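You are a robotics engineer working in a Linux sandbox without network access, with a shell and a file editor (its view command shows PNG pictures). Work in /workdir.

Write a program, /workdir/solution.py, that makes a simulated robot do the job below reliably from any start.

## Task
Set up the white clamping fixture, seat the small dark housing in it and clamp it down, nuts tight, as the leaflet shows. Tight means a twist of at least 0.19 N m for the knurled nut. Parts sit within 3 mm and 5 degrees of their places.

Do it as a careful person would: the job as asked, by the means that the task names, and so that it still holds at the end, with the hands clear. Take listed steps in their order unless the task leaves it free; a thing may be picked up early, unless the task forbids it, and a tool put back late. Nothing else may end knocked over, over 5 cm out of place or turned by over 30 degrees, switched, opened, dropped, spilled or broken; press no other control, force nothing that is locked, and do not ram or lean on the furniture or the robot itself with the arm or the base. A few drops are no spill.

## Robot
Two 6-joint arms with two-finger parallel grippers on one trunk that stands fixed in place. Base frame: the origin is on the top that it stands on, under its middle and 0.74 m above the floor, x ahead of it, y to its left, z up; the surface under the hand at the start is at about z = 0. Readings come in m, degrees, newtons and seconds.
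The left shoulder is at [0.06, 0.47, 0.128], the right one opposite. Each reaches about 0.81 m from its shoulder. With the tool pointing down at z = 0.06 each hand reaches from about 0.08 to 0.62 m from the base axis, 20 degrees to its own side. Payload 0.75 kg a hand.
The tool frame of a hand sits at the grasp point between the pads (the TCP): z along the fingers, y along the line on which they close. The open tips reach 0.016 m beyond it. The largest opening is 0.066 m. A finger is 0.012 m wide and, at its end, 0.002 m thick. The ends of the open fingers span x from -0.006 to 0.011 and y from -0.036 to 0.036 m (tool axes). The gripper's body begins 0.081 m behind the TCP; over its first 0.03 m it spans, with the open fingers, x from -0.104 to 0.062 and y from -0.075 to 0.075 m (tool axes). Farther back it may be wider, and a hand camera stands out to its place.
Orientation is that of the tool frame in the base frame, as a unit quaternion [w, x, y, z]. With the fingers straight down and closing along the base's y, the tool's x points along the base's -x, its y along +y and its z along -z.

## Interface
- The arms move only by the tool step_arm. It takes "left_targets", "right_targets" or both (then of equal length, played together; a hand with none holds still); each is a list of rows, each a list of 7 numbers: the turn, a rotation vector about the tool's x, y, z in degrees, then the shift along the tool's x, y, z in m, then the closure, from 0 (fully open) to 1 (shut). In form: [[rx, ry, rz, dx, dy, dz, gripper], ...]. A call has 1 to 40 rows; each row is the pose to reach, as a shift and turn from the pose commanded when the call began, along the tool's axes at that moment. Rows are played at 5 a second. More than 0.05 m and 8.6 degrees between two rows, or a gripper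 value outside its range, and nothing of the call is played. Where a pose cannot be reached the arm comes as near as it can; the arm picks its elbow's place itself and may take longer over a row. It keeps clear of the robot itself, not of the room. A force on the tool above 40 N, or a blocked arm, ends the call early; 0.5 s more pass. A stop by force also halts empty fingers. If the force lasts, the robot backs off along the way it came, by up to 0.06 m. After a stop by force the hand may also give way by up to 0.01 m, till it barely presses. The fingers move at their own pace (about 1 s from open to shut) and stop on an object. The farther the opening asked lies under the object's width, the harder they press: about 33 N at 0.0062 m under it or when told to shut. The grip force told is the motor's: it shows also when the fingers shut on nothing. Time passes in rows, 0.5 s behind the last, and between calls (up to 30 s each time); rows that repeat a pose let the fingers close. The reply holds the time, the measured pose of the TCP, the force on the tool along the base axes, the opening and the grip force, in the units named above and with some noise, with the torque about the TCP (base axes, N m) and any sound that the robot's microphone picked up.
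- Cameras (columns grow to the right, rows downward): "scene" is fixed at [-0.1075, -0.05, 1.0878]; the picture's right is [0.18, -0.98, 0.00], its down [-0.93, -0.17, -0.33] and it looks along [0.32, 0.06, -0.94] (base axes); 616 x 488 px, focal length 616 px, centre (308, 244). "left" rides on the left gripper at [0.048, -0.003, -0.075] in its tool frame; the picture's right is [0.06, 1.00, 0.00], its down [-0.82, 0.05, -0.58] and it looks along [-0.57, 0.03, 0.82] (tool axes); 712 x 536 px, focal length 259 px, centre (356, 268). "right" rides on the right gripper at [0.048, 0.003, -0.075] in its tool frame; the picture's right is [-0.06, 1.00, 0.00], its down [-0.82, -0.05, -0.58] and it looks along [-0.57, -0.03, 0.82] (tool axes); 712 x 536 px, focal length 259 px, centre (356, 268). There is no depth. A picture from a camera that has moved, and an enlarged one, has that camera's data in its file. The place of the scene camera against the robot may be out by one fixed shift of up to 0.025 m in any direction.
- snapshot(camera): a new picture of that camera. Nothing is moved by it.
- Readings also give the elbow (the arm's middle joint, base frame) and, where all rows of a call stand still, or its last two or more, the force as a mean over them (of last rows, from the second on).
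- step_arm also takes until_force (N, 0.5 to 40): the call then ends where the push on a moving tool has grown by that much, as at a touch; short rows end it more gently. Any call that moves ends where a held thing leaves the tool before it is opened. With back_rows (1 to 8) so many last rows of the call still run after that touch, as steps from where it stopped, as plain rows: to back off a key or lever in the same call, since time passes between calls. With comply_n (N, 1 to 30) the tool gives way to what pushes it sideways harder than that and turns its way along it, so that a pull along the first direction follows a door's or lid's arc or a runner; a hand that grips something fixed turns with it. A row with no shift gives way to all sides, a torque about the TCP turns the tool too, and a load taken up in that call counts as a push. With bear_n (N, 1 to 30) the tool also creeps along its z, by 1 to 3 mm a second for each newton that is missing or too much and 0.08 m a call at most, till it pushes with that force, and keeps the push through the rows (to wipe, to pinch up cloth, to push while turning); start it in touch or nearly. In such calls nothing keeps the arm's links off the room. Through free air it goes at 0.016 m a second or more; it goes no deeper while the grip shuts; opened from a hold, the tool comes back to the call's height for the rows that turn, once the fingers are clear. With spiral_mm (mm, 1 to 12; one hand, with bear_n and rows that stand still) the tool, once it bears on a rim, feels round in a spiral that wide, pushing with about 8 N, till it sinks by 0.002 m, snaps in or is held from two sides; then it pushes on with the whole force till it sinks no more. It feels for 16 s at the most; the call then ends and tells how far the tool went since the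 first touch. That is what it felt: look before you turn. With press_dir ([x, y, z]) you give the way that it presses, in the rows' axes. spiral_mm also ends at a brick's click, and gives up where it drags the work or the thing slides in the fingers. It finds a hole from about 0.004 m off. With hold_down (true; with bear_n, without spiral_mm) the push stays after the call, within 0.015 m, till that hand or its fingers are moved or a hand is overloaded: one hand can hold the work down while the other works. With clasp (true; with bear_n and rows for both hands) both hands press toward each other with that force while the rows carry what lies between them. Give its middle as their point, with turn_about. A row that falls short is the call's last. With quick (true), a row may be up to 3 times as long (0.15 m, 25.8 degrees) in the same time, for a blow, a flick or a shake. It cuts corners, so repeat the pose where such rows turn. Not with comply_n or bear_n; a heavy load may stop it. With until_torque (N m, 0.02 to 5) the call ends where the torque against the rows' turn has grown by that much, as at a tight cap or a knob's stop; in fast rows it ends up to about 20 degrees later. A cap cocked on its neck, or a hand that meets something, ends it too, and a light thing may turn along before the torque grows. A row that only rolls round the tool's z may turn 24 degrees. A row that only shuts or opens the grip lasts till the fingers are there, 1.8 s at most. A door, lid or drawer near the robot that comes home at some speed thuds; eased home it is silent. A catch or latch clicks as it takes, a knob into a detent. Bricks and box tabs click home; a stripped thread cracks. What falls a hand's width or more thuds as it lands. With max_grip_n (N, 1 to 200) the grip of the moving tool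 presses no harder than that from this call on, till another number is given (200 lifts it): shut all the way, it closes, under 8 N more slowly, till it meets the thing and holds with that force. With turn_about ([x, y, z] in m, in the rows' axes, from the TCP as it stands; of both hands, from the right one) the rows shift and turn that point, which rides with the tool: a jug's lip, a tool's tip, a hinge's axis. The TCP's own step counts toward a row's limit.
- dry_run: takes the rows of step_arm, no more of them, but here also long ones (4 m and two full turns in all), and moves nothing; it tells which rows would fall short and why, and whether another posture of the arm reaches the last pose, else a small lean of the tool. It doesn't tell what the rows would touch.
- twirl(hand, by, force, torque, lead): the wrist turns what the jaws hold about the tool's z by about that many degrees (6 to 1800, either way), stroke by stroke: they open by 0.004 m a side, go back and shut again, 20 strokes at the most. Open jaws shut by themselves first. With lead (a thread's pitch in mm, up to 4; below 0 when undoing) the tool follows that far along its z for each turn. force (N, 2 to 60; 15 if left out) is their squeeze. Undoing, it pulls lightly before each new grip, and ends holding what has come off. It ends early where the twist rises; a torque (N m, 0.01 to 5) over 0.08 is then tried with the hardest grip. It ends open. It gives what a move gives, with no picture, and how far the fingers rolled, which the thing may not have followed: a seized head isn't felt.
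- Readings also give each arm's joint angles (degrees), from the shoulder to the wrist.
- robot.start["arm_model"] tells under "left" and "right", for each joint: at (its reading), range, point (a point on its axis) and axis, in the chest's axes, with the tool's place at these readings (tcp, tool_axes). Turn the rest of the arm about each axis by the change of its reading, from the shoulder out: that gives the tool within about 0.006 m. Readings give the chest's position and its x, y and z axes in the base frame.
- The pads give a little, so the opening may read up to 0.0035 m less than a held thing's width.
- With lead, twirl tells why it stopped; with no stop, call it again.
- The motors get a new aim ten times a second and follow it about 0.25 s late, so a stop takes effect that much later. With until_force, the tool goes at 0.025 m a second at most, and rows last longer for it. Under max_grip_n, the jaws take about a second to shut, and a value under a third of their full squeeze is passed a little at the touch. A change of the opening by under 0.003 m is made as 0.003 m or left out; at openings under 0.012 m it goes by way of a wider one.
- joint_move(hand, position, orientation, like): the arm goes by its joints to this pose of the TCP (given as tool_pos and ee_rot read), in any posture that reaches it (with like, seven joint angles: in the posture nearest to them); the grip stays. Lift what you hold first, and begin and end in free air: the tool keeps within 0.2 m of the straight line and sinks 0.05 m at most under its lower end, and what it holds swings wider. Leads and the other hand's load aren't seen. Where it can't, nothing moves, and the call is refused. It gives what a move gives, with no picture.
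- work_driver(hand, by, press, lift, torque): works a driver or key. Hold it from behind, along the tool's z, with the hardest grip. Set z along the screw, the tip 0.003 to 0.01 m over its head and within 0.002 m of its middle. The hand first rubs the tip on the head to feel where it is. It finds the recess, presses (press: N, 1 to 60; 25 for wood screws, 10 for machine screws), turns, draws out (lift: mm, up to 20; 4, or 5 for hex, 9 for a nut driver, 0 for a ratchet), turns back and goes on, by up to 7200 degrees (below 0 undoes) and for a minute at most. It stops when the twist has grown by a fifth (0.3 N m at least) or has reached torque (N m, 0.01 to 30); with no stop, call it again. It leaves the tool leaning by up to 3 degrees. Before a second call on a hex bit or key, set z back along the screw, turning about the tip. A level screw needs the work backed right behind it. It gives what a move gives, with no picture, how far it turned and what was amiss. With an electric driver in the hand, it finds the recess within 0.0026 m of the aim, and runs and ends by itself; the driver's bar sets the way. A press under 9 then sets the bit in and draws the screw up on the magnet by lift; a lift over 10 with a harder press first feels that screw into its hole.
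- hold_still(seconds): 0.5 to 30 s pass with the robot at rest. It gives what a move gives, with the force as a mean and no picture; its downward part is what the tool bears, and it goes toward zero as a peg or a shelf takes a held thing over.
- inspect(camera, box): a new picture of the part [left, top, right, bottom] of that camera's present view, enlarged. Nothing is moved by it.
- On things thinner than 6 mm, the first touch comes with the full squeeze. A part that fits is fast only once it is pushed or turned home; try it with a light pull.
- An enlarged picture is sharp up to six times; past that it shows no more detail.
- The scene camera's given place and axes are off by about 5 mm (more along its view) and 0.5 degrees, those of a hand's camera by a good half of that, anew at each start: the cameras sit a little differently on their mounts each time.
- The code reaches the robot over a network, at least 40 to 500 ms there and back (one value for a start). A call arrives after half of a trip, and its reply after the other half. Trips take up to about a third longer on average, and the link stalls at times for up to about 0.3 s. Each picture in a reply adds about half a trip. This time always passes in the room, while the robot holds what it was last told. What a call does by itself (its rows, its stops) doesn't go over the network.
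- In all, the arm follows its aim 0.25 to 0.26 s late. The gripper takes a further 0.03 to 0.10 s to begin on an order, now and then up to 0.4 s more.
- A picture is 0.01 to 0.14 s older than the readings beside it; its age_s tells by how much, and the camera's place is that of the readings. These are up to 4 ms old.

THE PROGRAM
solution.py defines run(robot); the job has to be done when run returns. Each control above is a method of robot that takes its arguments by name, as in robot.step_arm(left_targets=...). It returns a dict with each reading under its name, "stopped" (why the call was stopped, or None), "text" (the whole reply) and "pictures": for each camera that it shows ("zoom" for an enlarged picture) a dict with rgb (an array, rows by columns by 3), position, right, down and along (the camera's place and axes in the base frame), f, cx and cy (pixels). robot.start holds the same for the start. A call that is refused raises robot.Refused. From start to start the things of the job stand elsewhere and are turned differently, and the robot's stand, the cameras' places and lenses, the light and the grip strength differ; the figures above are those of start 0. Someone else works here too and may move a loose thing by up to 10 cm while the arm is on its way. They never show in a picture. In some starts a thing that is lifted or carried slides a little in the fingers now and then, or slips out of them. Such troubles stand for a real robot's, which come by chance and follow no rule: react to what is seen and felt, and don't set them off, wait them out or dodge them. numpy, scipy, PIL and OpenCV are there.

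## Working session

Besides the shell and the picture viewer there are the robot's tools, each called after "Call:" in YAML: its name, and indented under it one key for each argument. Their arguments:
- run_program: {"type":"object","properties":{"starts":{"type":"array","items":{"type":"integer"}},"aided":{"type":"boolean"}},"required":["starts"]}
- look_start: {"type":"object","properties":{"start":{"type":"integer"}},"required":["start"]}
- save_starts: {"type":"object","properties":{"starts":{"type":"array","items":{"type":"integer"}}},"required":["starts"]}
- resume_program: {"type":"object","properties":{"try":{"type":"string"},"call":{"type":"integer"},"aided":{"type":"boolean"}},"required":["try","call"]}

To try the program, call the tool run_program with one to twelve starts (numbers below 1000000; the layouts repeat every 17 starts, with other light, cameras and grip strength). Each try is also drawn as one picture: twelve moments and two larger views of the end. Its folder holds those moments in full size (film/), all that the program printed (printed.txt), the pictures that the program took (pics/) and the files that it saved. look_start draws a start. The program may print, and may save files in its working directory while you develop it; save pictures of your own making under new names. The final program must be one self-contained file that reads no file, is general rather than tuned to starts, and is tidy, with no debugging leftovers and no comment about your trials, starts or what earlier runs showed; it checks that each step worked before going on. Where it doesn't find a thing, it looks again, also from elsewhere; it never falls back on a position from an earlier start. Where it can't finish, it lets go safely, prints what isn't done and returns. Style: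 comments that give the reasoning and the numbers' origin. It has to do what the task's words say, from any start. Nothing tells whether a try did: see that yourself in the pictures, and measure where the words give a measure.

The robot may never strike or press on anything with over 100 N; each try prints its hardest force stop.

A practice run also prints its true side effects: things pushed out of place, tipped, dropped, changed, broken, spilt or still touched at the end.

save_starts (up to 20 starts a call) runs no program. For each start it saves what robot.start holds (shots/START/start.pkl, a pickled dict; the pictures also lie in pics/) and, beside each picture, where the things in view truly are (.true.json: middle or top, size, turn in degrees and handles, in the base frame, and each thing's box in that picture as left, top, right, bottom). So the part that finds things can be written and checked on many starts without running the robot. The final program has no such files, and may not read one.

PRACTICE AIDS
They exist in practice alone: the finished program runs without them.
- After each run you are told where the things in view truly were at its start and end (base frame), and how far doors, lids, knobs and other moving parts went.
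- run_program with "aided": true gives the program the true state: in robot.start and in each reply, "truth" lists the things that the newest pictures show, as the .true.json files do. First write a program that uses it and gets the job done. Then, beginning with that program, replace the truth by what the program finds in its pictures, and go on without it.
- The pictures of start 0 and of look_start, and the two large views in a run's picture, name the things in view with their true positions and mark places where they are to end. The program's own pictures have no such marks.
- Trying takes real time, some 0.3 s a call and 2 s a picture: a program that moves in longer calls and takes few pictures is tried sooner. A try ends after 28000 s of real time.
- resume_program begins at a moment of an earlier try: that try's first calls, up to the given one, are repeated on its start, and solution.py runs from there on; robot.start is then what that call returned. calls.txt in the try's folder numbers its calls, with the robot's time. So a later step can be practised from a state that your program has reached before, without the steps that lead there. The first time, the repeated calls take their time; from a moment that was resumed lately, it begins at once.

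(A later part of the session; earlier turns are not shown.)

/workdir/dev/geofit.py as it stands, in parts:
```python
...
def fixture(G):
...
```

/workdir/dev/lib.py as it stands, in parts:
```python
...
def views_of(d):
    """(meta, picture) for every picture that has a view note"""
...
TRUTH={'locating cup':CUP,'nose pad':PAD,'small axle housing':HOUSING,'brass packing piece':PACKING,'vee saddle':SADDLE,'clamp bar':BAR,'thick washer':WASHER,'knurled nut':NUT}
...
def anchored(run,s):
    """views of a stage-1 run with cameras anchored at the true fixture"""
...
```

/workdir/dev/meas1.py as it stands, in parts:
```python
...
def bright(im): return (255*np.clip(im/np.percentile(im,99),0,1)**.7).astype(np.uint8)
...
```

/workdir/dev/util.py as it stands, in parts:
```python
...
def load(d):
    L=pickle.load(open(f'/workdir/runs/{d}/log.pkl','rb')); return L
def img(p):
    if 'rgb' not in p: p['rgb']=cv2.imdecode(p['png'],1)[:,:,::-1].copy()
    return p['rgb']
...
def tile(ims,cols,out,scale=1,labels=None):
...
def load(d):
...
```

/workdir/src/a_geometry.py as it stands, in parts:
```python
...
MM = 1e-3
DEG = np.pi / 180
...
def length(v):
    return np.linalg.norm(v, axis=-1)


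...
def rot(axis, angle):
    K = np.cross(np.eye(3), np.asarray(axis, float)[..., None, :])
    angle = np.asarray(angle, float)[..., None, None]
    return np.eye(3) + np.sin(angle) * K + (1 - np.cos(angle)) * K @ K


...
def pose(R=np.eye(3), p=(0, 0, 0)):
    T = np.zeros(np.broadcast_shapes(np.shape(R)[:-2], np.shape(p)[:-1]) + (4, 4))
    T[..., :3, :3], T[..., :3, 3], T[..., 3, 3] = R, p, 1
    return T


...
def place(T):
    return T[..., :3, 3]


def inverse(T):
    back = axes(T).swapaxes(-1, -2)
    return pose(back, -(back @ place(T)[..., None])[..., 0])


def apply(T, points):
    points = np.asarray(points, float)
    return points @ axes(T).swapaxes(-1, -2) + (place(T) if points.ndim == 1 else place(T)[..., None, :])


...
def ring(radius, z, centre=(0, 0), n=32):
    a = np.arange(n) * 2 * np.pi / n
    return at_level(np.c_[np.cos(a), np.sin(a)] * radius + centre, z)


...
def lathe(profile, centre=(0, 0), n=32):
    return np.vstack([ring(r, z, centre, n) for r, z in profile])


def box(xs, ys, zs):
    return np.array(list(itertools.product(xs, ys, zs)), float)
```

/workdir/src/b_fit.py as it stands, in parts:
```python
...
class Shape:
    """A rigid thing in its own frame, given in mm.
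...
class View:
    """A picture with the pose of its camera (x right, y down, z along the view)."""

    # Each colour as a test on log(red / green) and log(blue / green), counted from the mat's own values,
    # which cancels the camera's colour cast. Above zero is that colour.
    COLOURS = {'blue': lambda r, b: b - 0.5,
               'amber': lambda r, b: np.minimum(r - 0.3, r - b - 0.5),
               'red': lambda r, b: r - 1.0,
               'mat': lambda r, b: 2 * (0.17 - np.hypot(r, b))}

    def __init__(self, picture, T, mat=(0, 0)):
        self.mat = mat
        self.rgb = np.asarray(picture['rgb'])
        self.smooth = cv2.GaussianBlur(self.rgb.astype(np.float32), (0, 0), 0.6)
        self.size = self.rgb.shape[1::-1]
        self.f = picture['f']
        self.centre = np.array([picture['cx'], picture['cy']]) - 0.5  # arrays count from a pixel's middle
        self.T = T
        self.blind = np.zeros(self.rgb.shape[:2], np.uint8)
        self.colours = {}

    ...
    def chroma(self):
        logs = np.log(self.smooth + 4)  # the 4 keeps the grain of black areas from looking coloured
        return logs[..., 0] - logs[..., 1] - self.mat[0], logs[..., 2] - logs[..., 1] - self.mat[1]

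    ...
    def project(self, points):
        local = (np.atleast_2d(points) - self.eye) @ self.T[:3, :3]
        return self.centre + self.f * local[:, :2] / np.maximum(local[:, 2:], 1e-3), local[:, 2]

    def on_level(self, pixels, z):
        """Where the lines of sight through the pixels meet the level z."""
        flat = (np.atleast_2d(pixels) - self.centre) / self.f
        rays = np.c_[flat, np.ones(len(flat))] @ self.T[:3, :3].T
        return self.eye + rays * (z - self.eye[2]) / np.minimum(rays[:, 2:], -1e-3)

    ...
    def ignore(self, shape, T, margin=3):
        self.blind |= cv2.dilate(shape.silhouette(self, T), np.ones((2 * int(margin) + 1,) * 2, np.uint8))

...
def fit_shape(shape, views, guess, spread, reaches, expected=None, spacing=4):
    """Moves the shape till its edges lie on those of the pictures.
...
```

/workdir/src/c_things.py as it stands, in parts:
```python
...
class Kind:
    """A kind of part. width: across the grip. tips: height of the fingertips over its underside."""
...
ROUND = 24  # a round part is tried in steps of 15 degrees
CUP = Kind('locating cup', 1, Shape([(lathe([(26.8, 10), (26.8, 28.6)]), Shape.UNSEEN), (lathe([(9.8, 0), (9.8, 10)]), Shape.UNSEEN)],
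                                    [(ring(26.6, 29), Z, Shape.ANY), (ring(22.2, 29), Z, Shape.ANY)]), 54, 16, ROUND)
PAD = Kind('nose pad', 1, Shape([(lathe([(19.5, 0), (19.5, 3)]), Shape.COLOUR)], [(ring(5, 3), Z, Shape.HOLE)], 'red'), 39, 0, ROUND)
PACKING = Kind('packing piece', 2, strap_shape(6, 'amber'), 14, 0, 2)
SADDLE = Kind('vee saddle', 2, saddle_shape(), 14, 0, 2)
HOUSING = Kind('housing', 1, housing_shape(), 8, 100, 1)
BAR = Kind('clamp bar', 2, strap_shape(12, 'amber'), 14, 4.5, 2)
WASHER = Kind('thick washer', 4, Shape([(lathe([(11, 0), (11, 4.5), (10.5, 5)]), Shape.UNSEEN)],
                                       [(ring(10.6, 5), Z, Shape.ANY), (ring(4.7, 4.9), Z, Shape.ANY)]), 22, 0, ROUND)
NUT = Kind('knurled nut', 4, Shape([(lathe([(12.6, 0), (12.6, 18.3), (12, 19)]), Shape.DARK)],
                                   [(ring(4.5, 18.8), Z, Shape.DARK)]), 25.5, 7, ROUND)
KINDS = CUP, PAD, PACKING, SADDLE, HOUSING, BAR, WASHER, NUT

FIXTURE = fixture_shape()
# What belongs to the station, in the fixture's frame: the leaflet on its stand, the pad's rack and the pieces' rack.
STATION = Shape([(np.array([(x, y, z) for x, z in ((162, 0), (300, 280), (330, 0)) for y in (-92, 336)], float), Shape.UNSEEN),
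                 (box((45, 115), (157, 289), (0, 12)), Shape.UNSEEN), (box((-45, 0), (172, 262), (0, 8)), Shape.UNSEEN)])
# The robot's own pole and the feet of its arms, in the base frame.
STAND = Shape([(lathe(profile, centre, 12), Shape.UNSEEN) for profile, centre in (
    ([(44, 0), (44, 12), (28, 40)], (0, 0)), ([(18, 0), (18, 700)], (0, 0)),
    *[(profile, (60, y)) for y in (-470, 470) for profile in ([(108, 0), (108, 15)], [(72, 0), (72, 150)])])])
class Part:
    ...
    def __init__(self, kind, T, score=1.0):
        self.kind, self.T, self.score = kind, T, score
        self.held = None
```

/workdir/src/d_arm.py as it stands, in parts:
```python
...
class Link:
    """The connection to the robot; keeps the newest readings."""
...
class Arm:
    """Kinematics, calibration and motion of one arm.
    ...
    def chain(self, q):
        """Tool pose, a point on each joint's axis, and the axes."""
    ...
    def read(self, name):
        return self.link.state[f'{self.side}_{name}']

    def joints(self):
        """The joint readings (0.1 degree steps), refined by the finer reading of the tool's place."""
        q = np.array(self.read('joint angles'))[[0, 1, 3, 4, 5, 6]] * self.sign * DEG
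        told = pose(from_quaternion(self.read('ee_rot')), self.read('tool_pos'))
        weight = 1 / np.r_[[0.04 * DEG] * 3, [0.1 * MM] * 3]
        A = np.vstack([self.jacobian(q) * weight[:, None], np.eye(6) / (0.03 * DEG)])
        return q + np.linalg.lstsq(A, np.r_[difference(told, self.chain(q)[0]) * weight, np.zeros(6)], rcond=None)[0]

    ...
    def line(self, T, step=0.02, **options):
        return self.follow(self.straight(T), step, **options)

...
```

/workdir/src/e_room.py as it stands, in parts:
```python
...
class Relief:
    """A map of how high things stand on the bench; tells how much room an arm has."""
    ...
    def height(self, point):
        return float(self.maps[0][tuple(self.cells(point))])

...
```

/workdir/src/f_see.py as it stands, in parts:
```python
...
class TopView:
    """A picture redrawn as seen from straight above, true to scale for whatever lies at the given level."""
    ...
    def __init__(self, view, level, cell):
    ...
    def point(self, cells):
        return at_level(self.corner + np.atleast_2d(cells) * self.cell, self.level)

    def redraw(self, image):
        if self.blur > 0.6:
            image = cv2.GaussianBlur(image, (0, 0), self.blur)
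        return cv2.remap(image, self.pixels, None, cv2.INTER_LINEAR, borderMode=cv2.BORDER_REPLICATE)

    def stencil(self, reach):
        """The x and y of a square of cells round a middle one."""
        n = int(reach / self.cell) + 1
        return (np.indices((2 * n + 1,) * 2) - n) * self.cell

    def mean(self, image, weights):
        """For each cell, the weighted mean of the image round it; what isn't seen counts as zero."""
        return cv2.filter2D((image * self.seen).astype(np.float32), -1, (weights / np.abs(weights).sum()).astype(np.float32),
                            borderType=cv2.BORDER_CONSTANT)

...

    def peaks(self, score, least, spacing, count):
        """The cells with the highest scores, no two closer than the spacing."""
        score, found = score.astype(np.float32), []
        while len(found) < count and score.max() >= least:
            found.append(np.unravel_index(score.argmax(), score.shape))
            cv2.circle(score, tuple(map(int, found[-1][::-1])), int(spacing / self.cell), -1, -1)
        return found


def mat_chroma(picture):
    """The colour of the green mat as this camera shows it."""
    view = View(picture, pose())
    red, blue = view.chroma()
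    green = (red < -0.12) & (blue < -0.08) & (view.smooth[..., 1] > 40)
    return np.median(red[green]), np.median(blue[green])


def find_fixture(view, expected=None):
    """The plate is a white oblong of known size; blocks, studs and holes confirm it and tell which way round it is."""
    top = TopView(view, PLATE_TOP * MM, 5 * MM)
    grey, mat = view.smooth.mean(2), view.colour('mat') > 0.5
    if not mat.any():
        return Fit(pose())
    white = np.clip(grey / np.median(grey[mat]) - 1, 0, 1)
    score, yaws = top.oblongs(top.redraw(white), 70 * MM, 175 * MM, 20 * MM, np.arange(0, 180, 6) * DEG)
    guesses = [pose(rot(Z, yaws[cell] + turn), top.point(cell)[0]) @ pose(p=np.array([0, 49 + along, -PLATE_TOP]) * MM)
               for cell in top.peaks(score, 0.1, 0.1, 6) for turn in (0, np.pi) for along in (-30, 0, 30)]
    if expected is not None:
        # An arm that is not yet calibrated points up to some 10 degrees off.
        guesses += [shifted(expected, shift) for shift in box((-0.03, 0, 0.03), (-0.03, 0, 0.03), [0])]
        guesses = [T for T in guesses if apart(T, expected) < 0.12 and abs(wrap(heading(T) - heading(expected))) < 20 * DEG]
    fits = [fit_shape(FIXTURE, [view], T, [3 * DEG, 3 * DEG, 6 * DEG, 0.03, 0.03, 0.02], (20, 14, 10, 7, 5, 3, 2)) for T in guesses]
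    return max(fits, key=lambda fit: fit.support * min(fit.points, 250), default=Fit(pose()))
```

View /workdir/tmp/a.png

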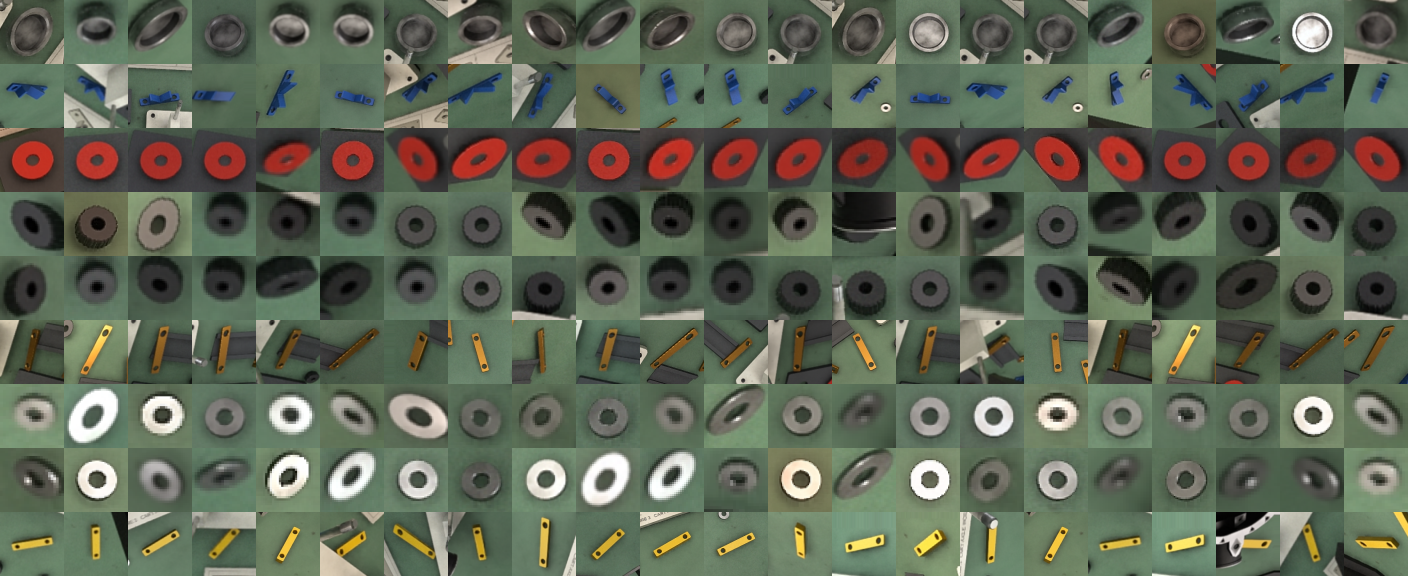

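```bash
cd /workdir && cat > dev/t8.py <<'E'
from lib import *
from scipy.ndimage import gaussian_filter
for s in (0,2,5,8,10,11,12,13):
    L,st,V=views_of(f'010_start{s}'); out=[]
    for k,p in V:
        img(p); v=View(p,pose()); r,b=v.chroma(); g=v.smooth[...,1]>45
        H,_,_=np.histogram2d(r[g],b[g],100,[[-.5,.5]]*2); H=gaussian_filter(H,2); i,j=np.unravel_index(H.argmax(),H.shape); out.append(f'{i-50},{j-50}')
    print(s,*out)
    if s==12: tile([p['rgb'] for k,p in V[:15]],5,'tmp/a.png',.4)
E
python dev/t8.py
```

```text
0 -22,-21 -21,-20 -21,-18 -24,-19 -22,-19 2,-6 4,-6 -21,-19 -20,-18 -23,-19 -21,-18 -20,-18 5,-8 5,-8 -19,-21 -21,-21 3,-8 -23,-22 -22,-21 3,-9 -21,-21
2 -21,-28 -20,-21 -21,-21 -23,-22 -22,-22 -20,-21 4,-9 -19,-21 -19,-21 -22,-21 -20,-21 2,-6 -19,-28 5,-15 -19,-28 5,-9 4,-9 4,-10 5,-10 4,-9 5,-9
5 -30,-20 -23,-19 -20,-23 -10,-12 -21,-24 -20,-23 5,-11 -19,-23 -19,-23 -21,-23 -19,-23 1,-10 -28,-20 -3,-7 -27,-19 2,-8 2,-7 -24,-21 2,-8 -23,-21 -22,-20
8 -20,-22 -19,-24 -22,-22 -25,-23 -22,-23 0,-10 -24,-23 -22,-22 -20,-22 3,-9 -23,-22 -22,-22 6,-9 5,-9 -17,-22 -20,-25 5,-12 -21,-26 5,-12 -19,-25 5,-12
10 -21,-26 -24,-19 -23,-20 -25,-20 -23,-20 1,-7 -24,-21 -21,-20 0,-8 -24,-20 -21,-20 -2,-8 -18,-25 5,-12 -17,-25 0,-8 0,-7 -26,-21 0,-8 -24,-20 0,-7
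11 -19,-29 -20,-23 -17,-26 7,-13 -18,-27 -18,-27 -19,-27 -15,-26 -15,-25 -18,-26 -16,-26 4,-14 -16,-28 7,-15 -17,-28 -19,-24 4,-11 -21,-25 4,-11 -19,-24
12 -22,-23 -16,-24 -6,-33 4,-22 -7,-33 -6,-33 18,-20 -5,-33 -4,-32 -7,-33 -5,-33 14,-20 4,-10 5,-10 4,-10 -20,-23 8,-12 7,-12 -17,-26 8,-12 8,-12
13 -26,-24 -22,-22 -22,-22 -25,-23 -23,-22 2,-6 2,-10 -21,-22 -20,-21 -24,-22 -22,-22 -21,-21 1,-10 1,-10 1,-10 1,-10 -24,-23 3,-10 3,-10 -23,-24 3,-10
```

View /workdir/tmp/a.png

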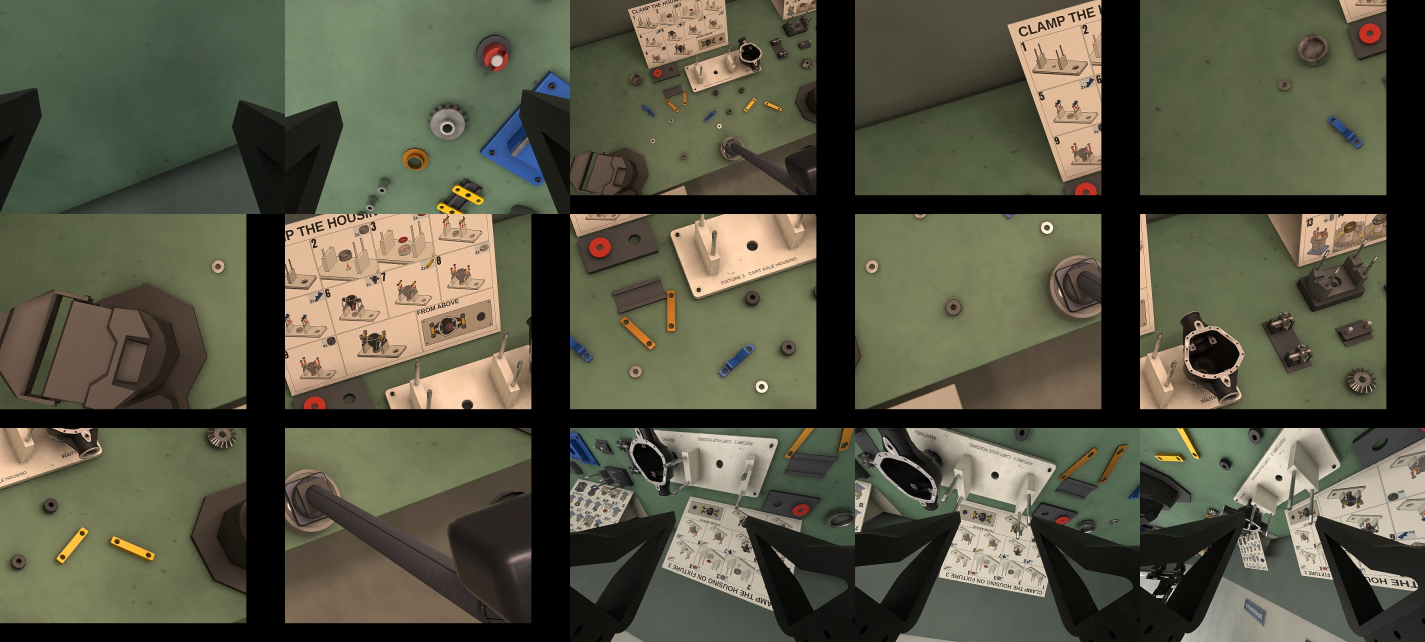

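```bash
cd /workdir && python - <<'E'
p='src/b_fit.py'; s=open(p).read()
old=s[s.index("    COLOURS = {"):s.index("    def __init__(self, picture")]
s=s.replace(old,'''    COLOURS = {'blue': lambda r, b: b - 0.45,
               'amber': lambda r, b: np.minimum(-b - 0.25, r),
               'red': lambda r, b: np.minimum(r - 0.85, b + 0.4),
               'mat': lambda r, b: 3 * (0.14 - np.hypot(r, b))}

''')
open(p,'w').write(s)
p='src/c_things.py'; s=open(p).read()
old=s[s.index("NUT = Kind("):s.index("KINDS =")]
s=s.replace(old,'''NUT = Kind('knurled nut', 4, Shape([(lathe([(12.6, 0), (12.6, 18.3), (12.3, 19)]), Shape.ANY)],
                                   [(ring(12.4, 19), Z, Shape.ANY), (ring(4.5, 18.8), Z, Shape.ANY)]), 25.5, 7, ROUND)
''')
old=s[s.index("# What belongs to the station"):s.index("# The robot's own pole")]
s=s.replace(old,'''# What is fixed round the fixture, in its frame: the pad's rack with its pedestal, the packing pieces' rack, the
# walls behind and to the left, and the next station with its own parts and leaflet.
NEXT_STATION = -330
STATION = Shape([(solid, Shape.UNSEEN) for solid in (
    box((45, 115), (157, 289), (0, 12)), lathe([(15, 0), (15, 22)], (80, 257), 12), box((-45, 0), (172, 262), (0, 8)),
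    box((365, 500), (-1200, 1100), (0, 900)), box((-700, 500), (995, 1100), (0, 900)),
    box((-48, 72), (-390, -335), (0, 65)), box((-150, 60), (-1200, -420), (0, 60)), box((60, 160), (-1200, -435), (0, 130)),
    np.array([(x, y, z) for x, z in ((140, 0), (290, 270), (365, 0)) for y in (-1200, -455)], float))])
# The leaflet is an A3 board that leans back by 30 degrees on a stand; its frame sits in the middle of its foot.
LEAFLET = Shape([(np.array([(x + back, y, z) for x, z in ((0, 5), (150, 265)) for back in (0, 2) for y in (-212, 212)], float),
                  Shape.BRIGHT), (np.array([(x, y, z) for x, z in ((4, 0), (154, 260), (200, 0)) for y in (-205, 205)], float),
                                  Shape.UNSEEN)])
''')
s=s.replace("self.kind, self.T, self.score = kind, T, score","self.kind, self.T, self.score = kind, T, score")
open(p,'w').write(s)
p='src/f_see.py'; s=open(p).read()
old=s[s.index("    def mean(self"):s.index("    def peaks(")]
s=s.replace(old,'''    def match(self, image, *terms):
        """For each cell, a sum of weighted means of the image round it; what isn't seen counts as zero."""
        kernel = sum(factor * weights / np.abs(weights).sum() for factor, weights in terms)
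        return cv2.filter2D((image * self.seen).astype(np.float32), -1, kernel.astype(np.float32), borderType=cv2.BORDER_CONSTANT)

    def oblongs(self, image, half_x, half_y, border, yaws):
        """How much an oblong stands out from its border, cell by cell, and at which yaw it does most."""
        x, y = self.stencil(np.hypot(half_x, half_y) + border)
        scores = []
        for yaw in yaws:
            out = np.maximum(np.abs(x * np.cos(yaw) + y * np.sin(yaw)) - half_x, np.abs(y * np.cos(yaw) - x * np.sin(yaw)) - half_y)
            scores.append(self.match(image, (1, out < 0), (-0.7, (out > 0) & (out < border))))
        return np.max(scores, 0), yaws[np.argmax(scores, 0)]

    def circles(self, image, radii):
        """How well edges run along circles of these radii round each cell, be they bright on dark or dark on bright."""
        dx, dy = (cv2.Sobel(image, cv2.CV_32F, *order) / 8 for order in ((0, 1), (1, 0)))
        xx, yy, xy = (dx * dx).sum(2), (dy * dy).sum(2), (dx * dy).sum(2)
        strength = xx + yy + 3.0 ** 2
        x, y = self.stencil(max(radii) + 2 * self.cell)
        band = sum(np.exp(-((np.hypot(x, y) - radius) / self.cell) ** 2) for radius in radii)
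        twice = 2 * np.arctan2(y, x)
        return 2 / np.pi * (self.match((xx - yy) / strength, (1, band * np.cos(twice)))
                            + self.match(2 * xy / strength, (1, band * np.sin(twice))))

''')
old=s[s.index("def mat_chroma"):s.index("def find_fixture")]
s=s.replace(old,'''def mat_chroma(picture):
    """The colour of the green mat as this camera shows it. A cast trades red for blue and leaves their sum."""
    view = View(picture, pose())
    red, blue = view.chroma()
    green = (red + blue < -0.32) & (np.abs(red - blue) < 0.6) & (view.smooth[..., 1] > 40)
    return (np.median(red[green]), np.median(blue[green])) if green.any() else (-0.2, -0.2)


''')
s+='''

def find_leaflet(view, fixture):
    """The leaflet stands somewhere behind the fixture."""
    fits = [fit_shape(LEAFLET, [view], fixture @ pose(p=shift * MM), [1e-3, 1e-3, 0.1, 0.03, 0.05, 1e-3], (24, 16, 12, 8, 5, 3))
            for shift in box((125, 165), range(0, 330, 30), [0])]
    return max(fits, key=lambda fit: fit.support * min(fit.points, 100))


def likely_places(view, kind):
    """Rough poses, on the level of the bench, at which the picture may show a part of this kind."""
    colour = kind.shape.colour
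    if colour and view.colour(colour).sum() < 20:
        return []
    if kind in STRAPS:
        top = TopView(view, 7 * MM, 2 * MM)
        score, yaws = top.oblongs(top.redraw(view.colour(colour)), 39 * MM, 6.5 * MM, 8 * MM, np.arange(0, 180, 6) * DEG)
        return [(top.point(cell)[0], yaws[cell]) for cell in top.peaks(score, 0.25, 0.03, 6)]
    if kind is HOUSING:
        top = TopView(view, kind.height, 3 * MM)
        radius = np.hypot(*top.stencil(0.05))
        score = top.match(top.redraw(np.log(view.smooth.mean(2) + 20)), (1, (radius > 0.041) & (radius < 0.05)), (-1, radius < 0.037))
        return [(top.point(cell)[0], yaw) for cell in top.peaks(score * (top.match(top.seen, (1, radius < 0.05)) > 0.9), 0.5, 0.05, 2)
                for yaw in np.arange(0, 360, 20) * DEG]
    top = TopView(view, kind.height, 1 * MM)
    radii = [length(line[0, :2]) for line, _, _ in kind.shape.rims] + [kind.width / 2] * (kind is PAD)
    radius = np.hypot(*top.stencil(max(radii)))
    face = view.colour(colour) if colour else 1 - view.colour('mat')
    score = top.circles(top.redraw(view.smooth), radii) * top.match(top.redraw(face), (1, (radius > min(radii)) & (radius < max(radii))))
    return [(top.point(cell)[0], 0) for cell in top.peaks(score, 0.2, 0.015, 2 * kind.count + 4)]
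'''
open(p,'w').write(s)
p='src/c_things.py'; s=open(p).read()
s=s.replace("KINDS = CUP, PAD, PACKING, SADDLE, HOUSING, BAR, WASHER, NUT\n","KINDS = CUP, PAD, PACKING, SADDLE, HOUSING, BAR, WASHER, NUT\nSTRAPS = PACKING, SADDLE, BAR\n")
open(p,'w').write(s)
E
rm tmp/anch_*; cat > dev/t9.py <<'E'
from lib import *
rows=[]; t0=time.time(); tt={}
for s in (0,2,5,8,10,11,12,13):
    B,vs,tr=anchored('010',s); R=Relief([(FIXTURE,B.fixture),(STATION,B.fixture)])
    for iv,v in enumerate(vs[1:]):
        for k in KINDS:
            t0=time.time(); G=likely_places(v,k); t1=time.time(); best={}
            for p,yaw in G:
                loc=apply(inverse(B.fixture),p)
                if loc[1]<-.33 or loc[0]>.2: continue
                px=v.project(p)[0]; floor=0
                for fl in np.arange(24,0,-2)*MM:
                    h=R.height(v.on_level(px,p[2]+fl)[0])
                    if fl-MM<=h<.03: floor=h; break
                if k is HOUSING: floor=.004
                c=v.on_level(px,p[2]+floor)[0]; T=pose(rot(Z,yaw),[c[0],c[1],floor]); (u,),(d,)=v.project(p); grain=d/v.f
                f=fit_shape(k.shape,[v],T,[.002,.002,.2,.005,.005,.001 if k is not HOUSING else .005],(10,6,4,3,2) if k is HOUSING else (4,3,2))
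                key=tuple(p.round(3))
                if key not in best or f.support>best[key][0].support: best[key]=(f,grain)
            tt[k.name]=tt.get(k.name,0)+np.array([t1-t0,time.time()-t1])
            for f,grain in best.values():
                d=[(length(np.array(t['centre'][:2])-place(f.T)[:2]),TRUTH[t['name']].name) for t in tr]; dd,n=min(d)
                rows.append((s,iv,k.name,n if dd<.015 else '-',f.support,f.points,grain/MM,*apply(inverse(B.fixture),place(f.T))[:2]/MM))
pickle.dump(rows,open('tmp/rows.pkl','wb')); print({k:(v/8).round(1) for k,v in tt.items()})
E
python dev/t9.py; cat > dev/t10.py <<'E'
from lib import *
rows=pickle.load(open('tmp/rows.pkl','rb'))
for k in KINDS:
    r=[x for x in rows if x[2]==k.name and x[6]<1.5]
    for lab in sorted({x[3] for x in r}):
        a=np.array([x[4] for x in r if x[3]==lab]); print(f'{k.name:14s} truly {lab:14s} n={len(a):4d}',np.percentile(a,[0,10,50,90,100]).round(2))
E
python dev/t10.py
```

```text
{'locating cup': array([2.3, 0.3]), 'nose pad': array([2., 0.]), 'packing piece': array([3.5, 0.3]), 'vee saddle': array([3.6, 0.2]), 'housing': array([0.3, 1. ]), 'clamp bar': array([3.5, 0.3]), 'thick washer': array([2.2, 0.5]), 'knurled nut': array([2.1, 0.6])}
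locating cup   truly -              n= 415 [0.13 0.24 0.36 0.49 0.75]
locating cup   truly housing        n=  16 [0.22 0.29 0.41 0.48 0.49]
locating cup   truly locating cup   n=  26 [0.49 0.53 0.82 0.99 1.  ]
locating cup   truly nose pad       n=  12 [0.16 0.19 0.25 0.38 0.45]
nose pad       truly -              n=   5 [0.02 0.02 0.03 0.06 0.07]
nose pad       truly nose pad       n=  47 [0.05 0.74 0.85 0.96 1.  ]
packing piece  truly -              n= 262 [0.09 0.24 0.41 0.58 0.94]
packing piece  truly clamp bar      n=  73 [0.27 0.42 0.57 0.93 1.  ]
packing piece  truly packing piece  n=  87 [0.15 0.44 0.77 0.98 1.  ]
vee saddle     truly -              n= 121 [0.04 0.12 0.3  0.43 0.84]
vee saddle     truly vee saddle     n=  54 [0.18 0.5  0.7  0.76 0.9 ]
housing        truly -              n=  22 [0.16 0.18 0.27 0.33 0.38]
housing        truly housing        n=  26 [0.97 0.98 1.   1.   1.  ]
clamp bar      truly -              n= 263 [0.09 0.2  0.33 0.56 0.9 ]
clamp bar      truly clamp bar      n=  73 [0.34 0.51 0.95 1.   1.  ]
clamp bar      truly packing piece  n=  86 [0.1  0.3  0.48 0.7  0.97]
thick washer   truly -              n= 821 [0.12 0.3  0.54 0.71 0.96]
thick washer   truly clamp bar      n=   4 [0.33 0.35 0.47 0.57 0.57]
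thick washer   truly housing        n=   7 [0.3  0.34 0.47 0.68 0.81]
thick washer   truly knurled nut    n=  86 [0.25 0.33 0.46 0.59 0.76]
thick washer   truly locating cup   n=  15 [0.31 0.39 0.49 0.57 0.59]
thick washer   truly nose pad       n=  23 [0.12 0.15 0.32 0.46 0.46]
thick washer   truly thick washer   n=  93 [0.63 0.89 1.   1.   1.  ]
thick washer   truly vee saddle     n=  24 [0.27 0.29 0.39 0.56 0.63]
knurled nut    truly -              n= 807 [0.12 0.22 0.4  0.57 1.  ]
knurled nut    truly housing        n=  15 [0.47 0.49 0.56 0.61 0.67]
knurled nut    truly knurled nut    n= 116 [0.62 0.75 0.87 0.94 1.  ]
knurled nut    truly locating cup   n=  25 [0.32 0.4  0.46 0.57 0.62]
knurled nut    truly nose pad       n=  11 [0.19 0.19 0.25 0.36 0.37]
knurled nut    truly thick washer   n=  74 [0.25 0.34 0.42 0.5  0.56]
knurled nut    truly vee saddle     n=  16 [0.28 0.34 0.41 0.48 0.51]
```

```bash
cd /workdir && python - <<'E'
p='src/f_see.py'; s=open(p).read()
s=s.replace("return [(top.point(cell)[0], yaws[cell]) for cell","return [(top.point(cell)[0], yaws[cell], score[cell]) for cell")
s=s.replace("return [(top.point(cell)[0], yaw) for cell","return [(top.point(cell)[0], yaw, score[cell]) for cell")
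s=s.replace("return [(top.point(cell)[0], 0) for cell","return [(top.point(cell)[0], 0, score[cell]) for cell")
open(p,'w').write(s)
p='dev/t9.py'; s=open(p).read()
s=s.replace("for p,yaw in G","for p,yaw,sc in G").replace("best[key]=(f,grain)","best[key]=(f,grain,sc)").replace("for f,grain in","for f,grain,sc in").replace("[:2]/MM))","[:2]/MM,sc))")
s=s.replace("    for iv,v in enumerate(vs[1:]):\n","    lf=find_leaflet(vs[0],B.fixture); print(round(lf.support,2),end=' ')\n    for iv,v in enumerate(vs[1:]):\n        v.ignore(LEAFLET,lf.T); v.ignore(STAND,pose())\n")
open(p,'w').write(s)
p='dev/t10.py'; s=open(p).read()
s=s.replace(".round(2))",".round(2),np.percentile([x[-1] for x in r if x[3]==lab],[0,10,50,90,100]).round(2))")
s+='''
im=np.full((840,1600,3),255,np.uint8)
for i,k in enumerate(KINDS):
    o=np.array([i%4*400,i//4*420]); cv2.rectangle(im,tuple(o),tuple(o+[390,400]),(0,0,0)); cv2.putText(im,k.name,tuple(o+[5,15]),0,.5,(0,0,0))
    for x in rows:
        if x[2]==k.name: cv2.circle(im,tuple((o+[x[4]*390,400-min(x[-1],1)*400]).astype(int)),4 if x[6]<1.3 else 2,(0,160,0) if x[3]==k.name else (0,0,255) if x[3]=='-' else (255,0,0),-1)
cv2.imwrite('tmp/a.png',cv2.resize(im,None,fx=.8,fy=.8,interpolation=cv2.INTER_AREA))
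'''
open(p,'w').write(s)
E
python dev/t9.py; python dev/t10.py >/dev/null
```

```text
0.93 1.0 1.0 1.0 1.0 1.0 1.0 0.93 {'locating cup': array([2.5, 0.3]), 'nose pad': array([2.2, 0. ]), 'packing piece': array([3.8, 0.3]), 'vee saddle': array([3.9, 0.2]), 'housing': array([0.3, 1.1]), 'clamp bar': array([3.7, 0.3]), 'thick washer': array([2.3, 0.6]), 'knurled nut': array([2.3, 0.7])}
```

View /workdir/tmp/a.png

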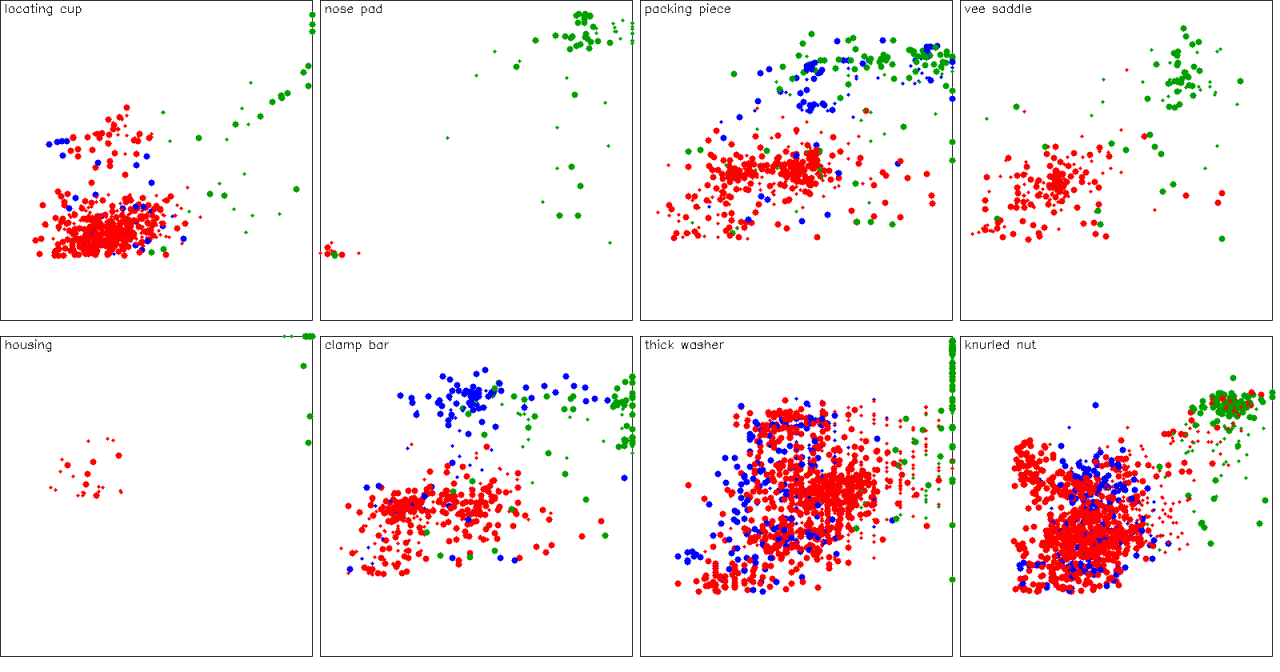

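```bash
cd /workdir && python - <<'E'
p='src/f_see.py'; s=open(p).read()
old=s[s.index("        x, y = self.stencil(max(radii) + 2"):s.index("    def peaks(")]
s=s.replace(old,'''        x, y = self.stencil(max(radii) + 2 * self.cell)
        twice = 2 * np.arctan2(y, x)
        bands = [np.exp(-((np.hypot(x, y) - radius) / (0.7 * self.cell)) ** 2) for radius in radii]
        return 2 / np.pi * np.min([self.match((xx - yy) / strength, (1, band * np.cos(twice)))
                                   + self.match(2 * xy / strength, (1, band * np.sin(twice))) for band in bands], 0)

''').replace("strength = xx + yy + 3.0 ** 2","strength = xx + yy + 4.0 ** 2").replace("top.peaks(score, 0.2, 0.015,","top.peaks(score, 0.3, 0.015,").replace("top.peaks(score, 0.25, 0.03, 6)","top.peaks(score, 0.4, 0.045, 6)")
open(p,'w').write(s)
p='dev/t9.py'; s=open(p).read()
s=s.replace("rows.append(","(u,),(d_,)=v.project(apply(f.T,[0,0,k.height])); w=int(.03*v.f/d_); CR.append(cv2.resize(cv2.getRectSubPix(v.rgb,(2*w,2*w),tuple(u)),(64,64),interpolation=cv2.INTER_AREA)); rows.append(").replace("rows=[];","rows=[]; CR=[];")+"pickle.dump(CR,open('tmp/cr.pkl','wb'))\n"
open(p,'w').write(s)
p='dev/t10.py'; s=open(p).read()
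s=s.replace("cv2.imwrite('tmp/a.png',cv2.resize(im,None,fx=.8,fy=.8,interpolation=cv2.INTER_AREA))","""CR=pickle.load(open('tmp/cr.pkl','rb')); R=[]
for k in (CUP,WASHER,WASHER,NUT):
    idx=sorted([i for i,x in enumerate(rows) if x[2]==k.name and x[3]!=k.name and not(k is NUT and x[4]>.72)],key=lambda i:-rows[i][4]*rows[i][-1])[20*(len(R)==2):][:20]; R.append(np.hstack([CR[i] for i in idx]+[CR[0]*0]*(20-len(idx)))[:,:,::-1])
cv2.imwrite('tmp/a.png',np.vstack([cv2.resize(im,None,fx=.8,fy=.8,interpolation=cv2.INTER_AREA)]+R))""")
open(p,'w').write(s)
E
python dev/t9.py; python dev/t10.py >/dev/null
```

```text
0.93 1.0 1.0 1.0 1.0 1.0 1.0 0.93 {'locating cup': array([3.5, 0.1]), 'nose pad': array([3., 0.]), 'packing piece': array([4.2, 0.2]), 'vee saddle': array([4.3, 0.1]), 'housing': array([0.4, 1.2]), 'clamp bar': array([4.1, 0.2]), 'thick washer': array([3.2, 0.6]), 'knurled nut': array([3.2, 0.5])}
```

View /workdir/tmp/a.png

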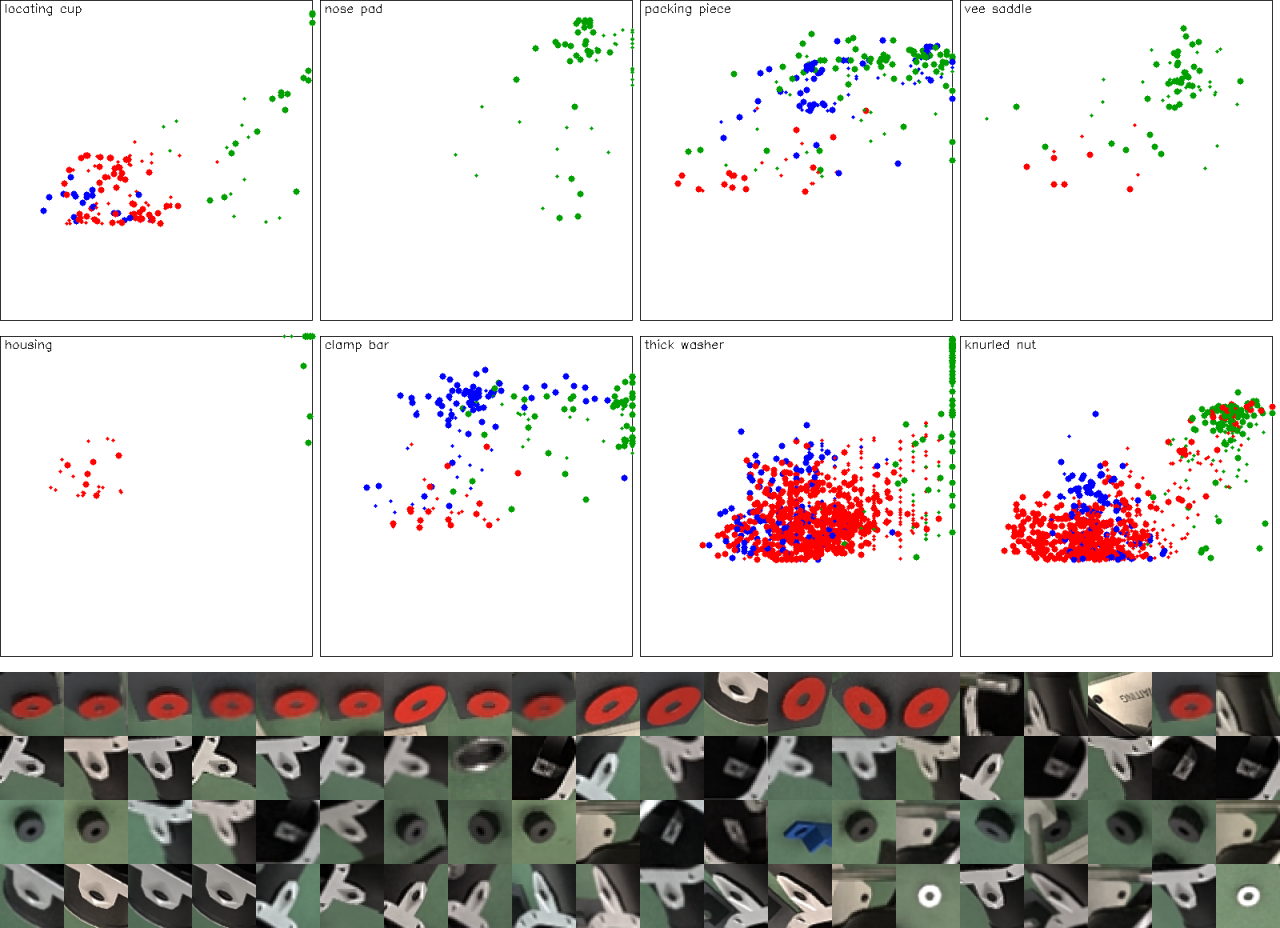

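```bash
cd /workdir && cat > dev/lag.py <<'E'
from lib import *
import os
runs=sorted(glob.glob(f'/workdir/runs/{sys.argv[1]}_start*')); A=[]
for d in runs:
    N=[k for n,k,r in load(os.path.basename(d)) if n=='note:lag']; A+=N
    M=np.array([k['missed'] for k in N])/DEG; W=np.array([k['way'] for k in N]); print(os.path.basename(d),len(N),'along',np.median(M*W,0).round(2),'mad',np.median(np.abs(M),0).round(2),'max',np.abs(M).max(0).round(2),'bias',(N[-1]['bias']/DEG).round(2))
M=np.array([k['missed'] for k in A])/DEG; W=np.array([k['way'] for k in A]); Tr=np.array([k['travel'] for k in A])/DEG; Bi=np.array([k['bias'] for k in A])/DEG
for lo,hi in ((0,.001),(.001,.3),(.3,1),(1,4),(4,400)):
    print(lo,hi,*[f'{(m*w).mean():+.2f}±{(m*w if lo else m).std():.2f}({len(m)})' if len(m) else '-' for j in range(6) for m,w in [(M[(Tr[:,j]>=lo)&(Tr[:,j]<hi),j],W[(Tr[:,j]>=lo)&(Tr[:,j]<hi),j])]])
print('with bias removed',(M+Bi).std(0).round(2),(M+Bi).mean(0).round(2),M.std(0).round(2))
E
python dev/lag.py 010
```

```text
010_start0 13 along [ 0.06 -0.27 -0.1  -0.07 -0.09 -0.07] mad [0.1  0.31 0.18 0.13 0.17 0.16] max [0.37 1.   0.92 0.3  0.44 0.44] bias [ 0.02 -0.93 -0.51 -0.13 -0.08  0.15]
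010_start10 11 along [ 0.13 -0.35 -0.1  -0.1   0.01  0.08] mad [0.15 0.38 0.15 0.25 0.07 0.16] max [0.28 0.89 0.86 0.49 0.5  0.49] bias [ 0.15 -0.85 -0.5  -0.05 -0.13  0.23]
010_start11 12 along [ 0.15 -0.24 -0.18 -0.1  -0.19  0.  ] mad [0.15 0.45 0.47 0.23 0.29 0.08] max [0.3  0.77 1.   0.3  0.94 0.38] bias [ 0.03 -1.07 -0.68  0.04  0.05 -0.14]
010_start12 13 along [ 0.05 -0.39 -0.48  0.   -0.17  0.15] mad [0.16 0.43 0.48 0.18 0.23 0.29] max [0.24 1.   1.   0.45 0.97 0.56] bias [-0.   -1.13 -0.59  0.08  0.05  0.1 ]
010_start13 13 along [ 0.12 -0.43 -0.39  0.03 -0.18  0.12] mad [0.16 0.49 0.45 0.15 0.28 0.12] max [0.36 1.   0.92 0.41 0.83 0.41] bias [ 0.02 -1.43  0.05  0.09 -0.52 -0.16]
010_start2 13 along [ 0.05 -0.2  -0.32 -0.08 -0.16 -0.09] mad [0.13 0.4  0.36 0.14 0.23 0.12] max [0.58 1.   1.   0.28 0.67 0.65] bias [ 0.   -0.92 -0.62 -0.11  0.03  0.14]
010_start5 13 along [ 0.08 -0.35 -0.37 -0.03 -0.08 -0.03] mad [0.09 0.42 0.37 0.15 0.19 0.12] max [0.18 1.   1.   0.49 0.78 0.43] bias [-0.08 -1.01 -0.67  0.02  0.11 -0.09]
010_start8 13 along [ 0.16 -0.26 -0.43 -0.1  -0.01  0.12] mad [0.2  0.47 0.44 0.24 0.22 0.31] max [0.65 1.   1.   0.38 0.51 0.64] bias [ 0.1  -0.82 -0.76 -0.02  0.04  0.05]
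0 0.001 - - - +0.00±0.12(9) - -
0.001 0.3 - - - -0.21±0.10(20) -0.40±0.00(1) -
0.3 1 +0.07±0.19(3) +0.16±0.22(2) - -0.09±0.00(1) -0.41±0.22(4) -
1 4 +0.09±0.04(3) +0.18±0.21(15) -0.45±0.00(1) -0.18±0.15(8) -0.19±0.28(15) -0.01±0.10(4)
4 400 +0.08±0.18(95) -0.35±0.49(84) -0.24±0.44(100) +0.02±0.23(63) -0.09±0.33(81) +0.03±0.26(97)
with bias removed [0.17 0.38 0.37 0.2  0.28 0.22] [ 0.03 -0.85 -0.49 -0.01 -0.09  0.03] [0.2  0.52 0.49 0.22 0.34 0.26]
```

```bash
cd /workdir && cat > dev/lag2.py <<'E'
from lib import *
import os
A=[]
for d in sorted(glob.glob(f'/workdir/runs/{sys.argv[1]}_start*')):
    L=load(os.path.basename(d)); st=None
    for n,k,r in L:
        if 'left_tool_pos' in r: st=r
        if n=='note:lag':
            a=Arm(Link(types.SimpleNamespace(start=dict(L[0][2],**{x:y for x,y in st.items() if x!='pictures'}))),k['side']) if img(L[0][2]['pictures']['left']) is not None else 0
            k['lead']=k['bias']+k['way']*k['band']+k['q']-a.joints(); k['d']=d[-3:]+k['side'][0]; A.append(k)
g=lambda n:np.array([k[n] for k in A]); q,W,Tr,Ld=g('q'),g('way'),g('travel')/DEG,g('lead')/DEG
te=3.5*np.sin(q[:,1]+q[:,2]); ts=te+6.2*np.sin(q[:,1]+11.2*DEG)
T,pts,ax=a.chain(q); reach=length(pts[3][:,:2]-a.shoulder[:2])
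tw=[np.cross(T[:,:3,2],-Z)[:,None]@ax[j][:,:,None] for j in (3,4)]; tw=[x.ravel() for x in tw]
feats={0:[reach*W[:,0]],1:[ts,ts*W[:,1],te],2:[te,te*W[:,2]],3:[tw[0]],4:[tw[1]],5:[]}
for j in range(6):
    m=(Tr[:,j]>float(sys.argv[2]))&(g('step')<float(sys.argv[3])); Xf=np.c_[np.ones(len(q)),W[:,j],*feats[j]][m]; y=Ld[m,j]; c=np.linalg.lstsq(Xf,y,rcond=None)[0]; r=y-Xf@c
    ds=g('d')[m]; r2=r-np.array([r[ds==x].mean() for x in ds])
    print(j,m.sum(),c.round(3),'res',r.std().round(2),'within',r2.std().round(2))
E
python dev/lag2.py 010 1 1; cat dev/servo.py dev/ramp.py
```

```text
0 98 [0.041 0.222 0.235] res 0.16 within 0.15
1 99 [ 0.549  0.324 -0.17   0.042 -0.164] res 0.21 within 0.2
2 101 [ 1.19   0.527 -0.488 -0.041] res 0.36 within 0.33
3 71 [-0.009  0.071 -0.816] res 0.17 within 0.13
4 96 [-0.056  0.016 -0.405] res 0.23 within 0.22
5 101 [0.034 0.269] res 0.22 within 0.2
import sys; sys.path.insert(0,'/workdir/dev')
from kfit import *
for run,h in (('005_start7','right'),('005_start13','left')):
    L=load(run); q=qfuse(h,L[0][2]); p,R=K.fk(h,q); qc=q.copy(); prev=q; n=0
    print(run,h)
    for i,(nm,k,r) in enumerate(L):
        if nm=='step_arm' and h+'_targets' in k:
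            row=np.array(k[h+'_targets'][-1]); p=p+R@row[3:6]; R=R@Rot.from_rotvec(row[:3],degrees=True).as_matrix()
            q=qfuse(h,r); qn=K.ik(h,p,R,q); 
            bad=any('reach' in a for a in r)
            if bad: p,R=K.fk(h,q); qn=q
            if n<12 or (run=='005_start7' and 17<n<60): print(i,'BAD' if bad else '','dqc',np.degrees(qn-qc).round(2),'dq',np.degrees(q-prev).round(2),'slack',np.degrees(qn-q),'tau',grav(h,q)[[1,2,4]].round(1))
            qc=qn; prev=q; n+=1
from lib import *
for run in ('006_start13','006_start2'):
    L=load(run); R=[k for n,k,r in L if n=='note:ramp']
    for b in range(0,len(R),35):
        rs=R[b:b+35]; aim=np.array([r['aim'] for r in rs])/DEG; q=np.array([r['q'] for r in rs])/DEG
        e=aim-q
        print(run,rs[0]['side'],q[0].round(0),'\n  up',e[32:35].mean(0).round(2),e[32:35].std(0).round(2),'dn',e[18:21].mean(0).round(2),e[18:21].std(0).round(2))
        if b==0 and run=='006_start13': print(np.c_[aim-aim[0],q-q[0]].round(2))
```

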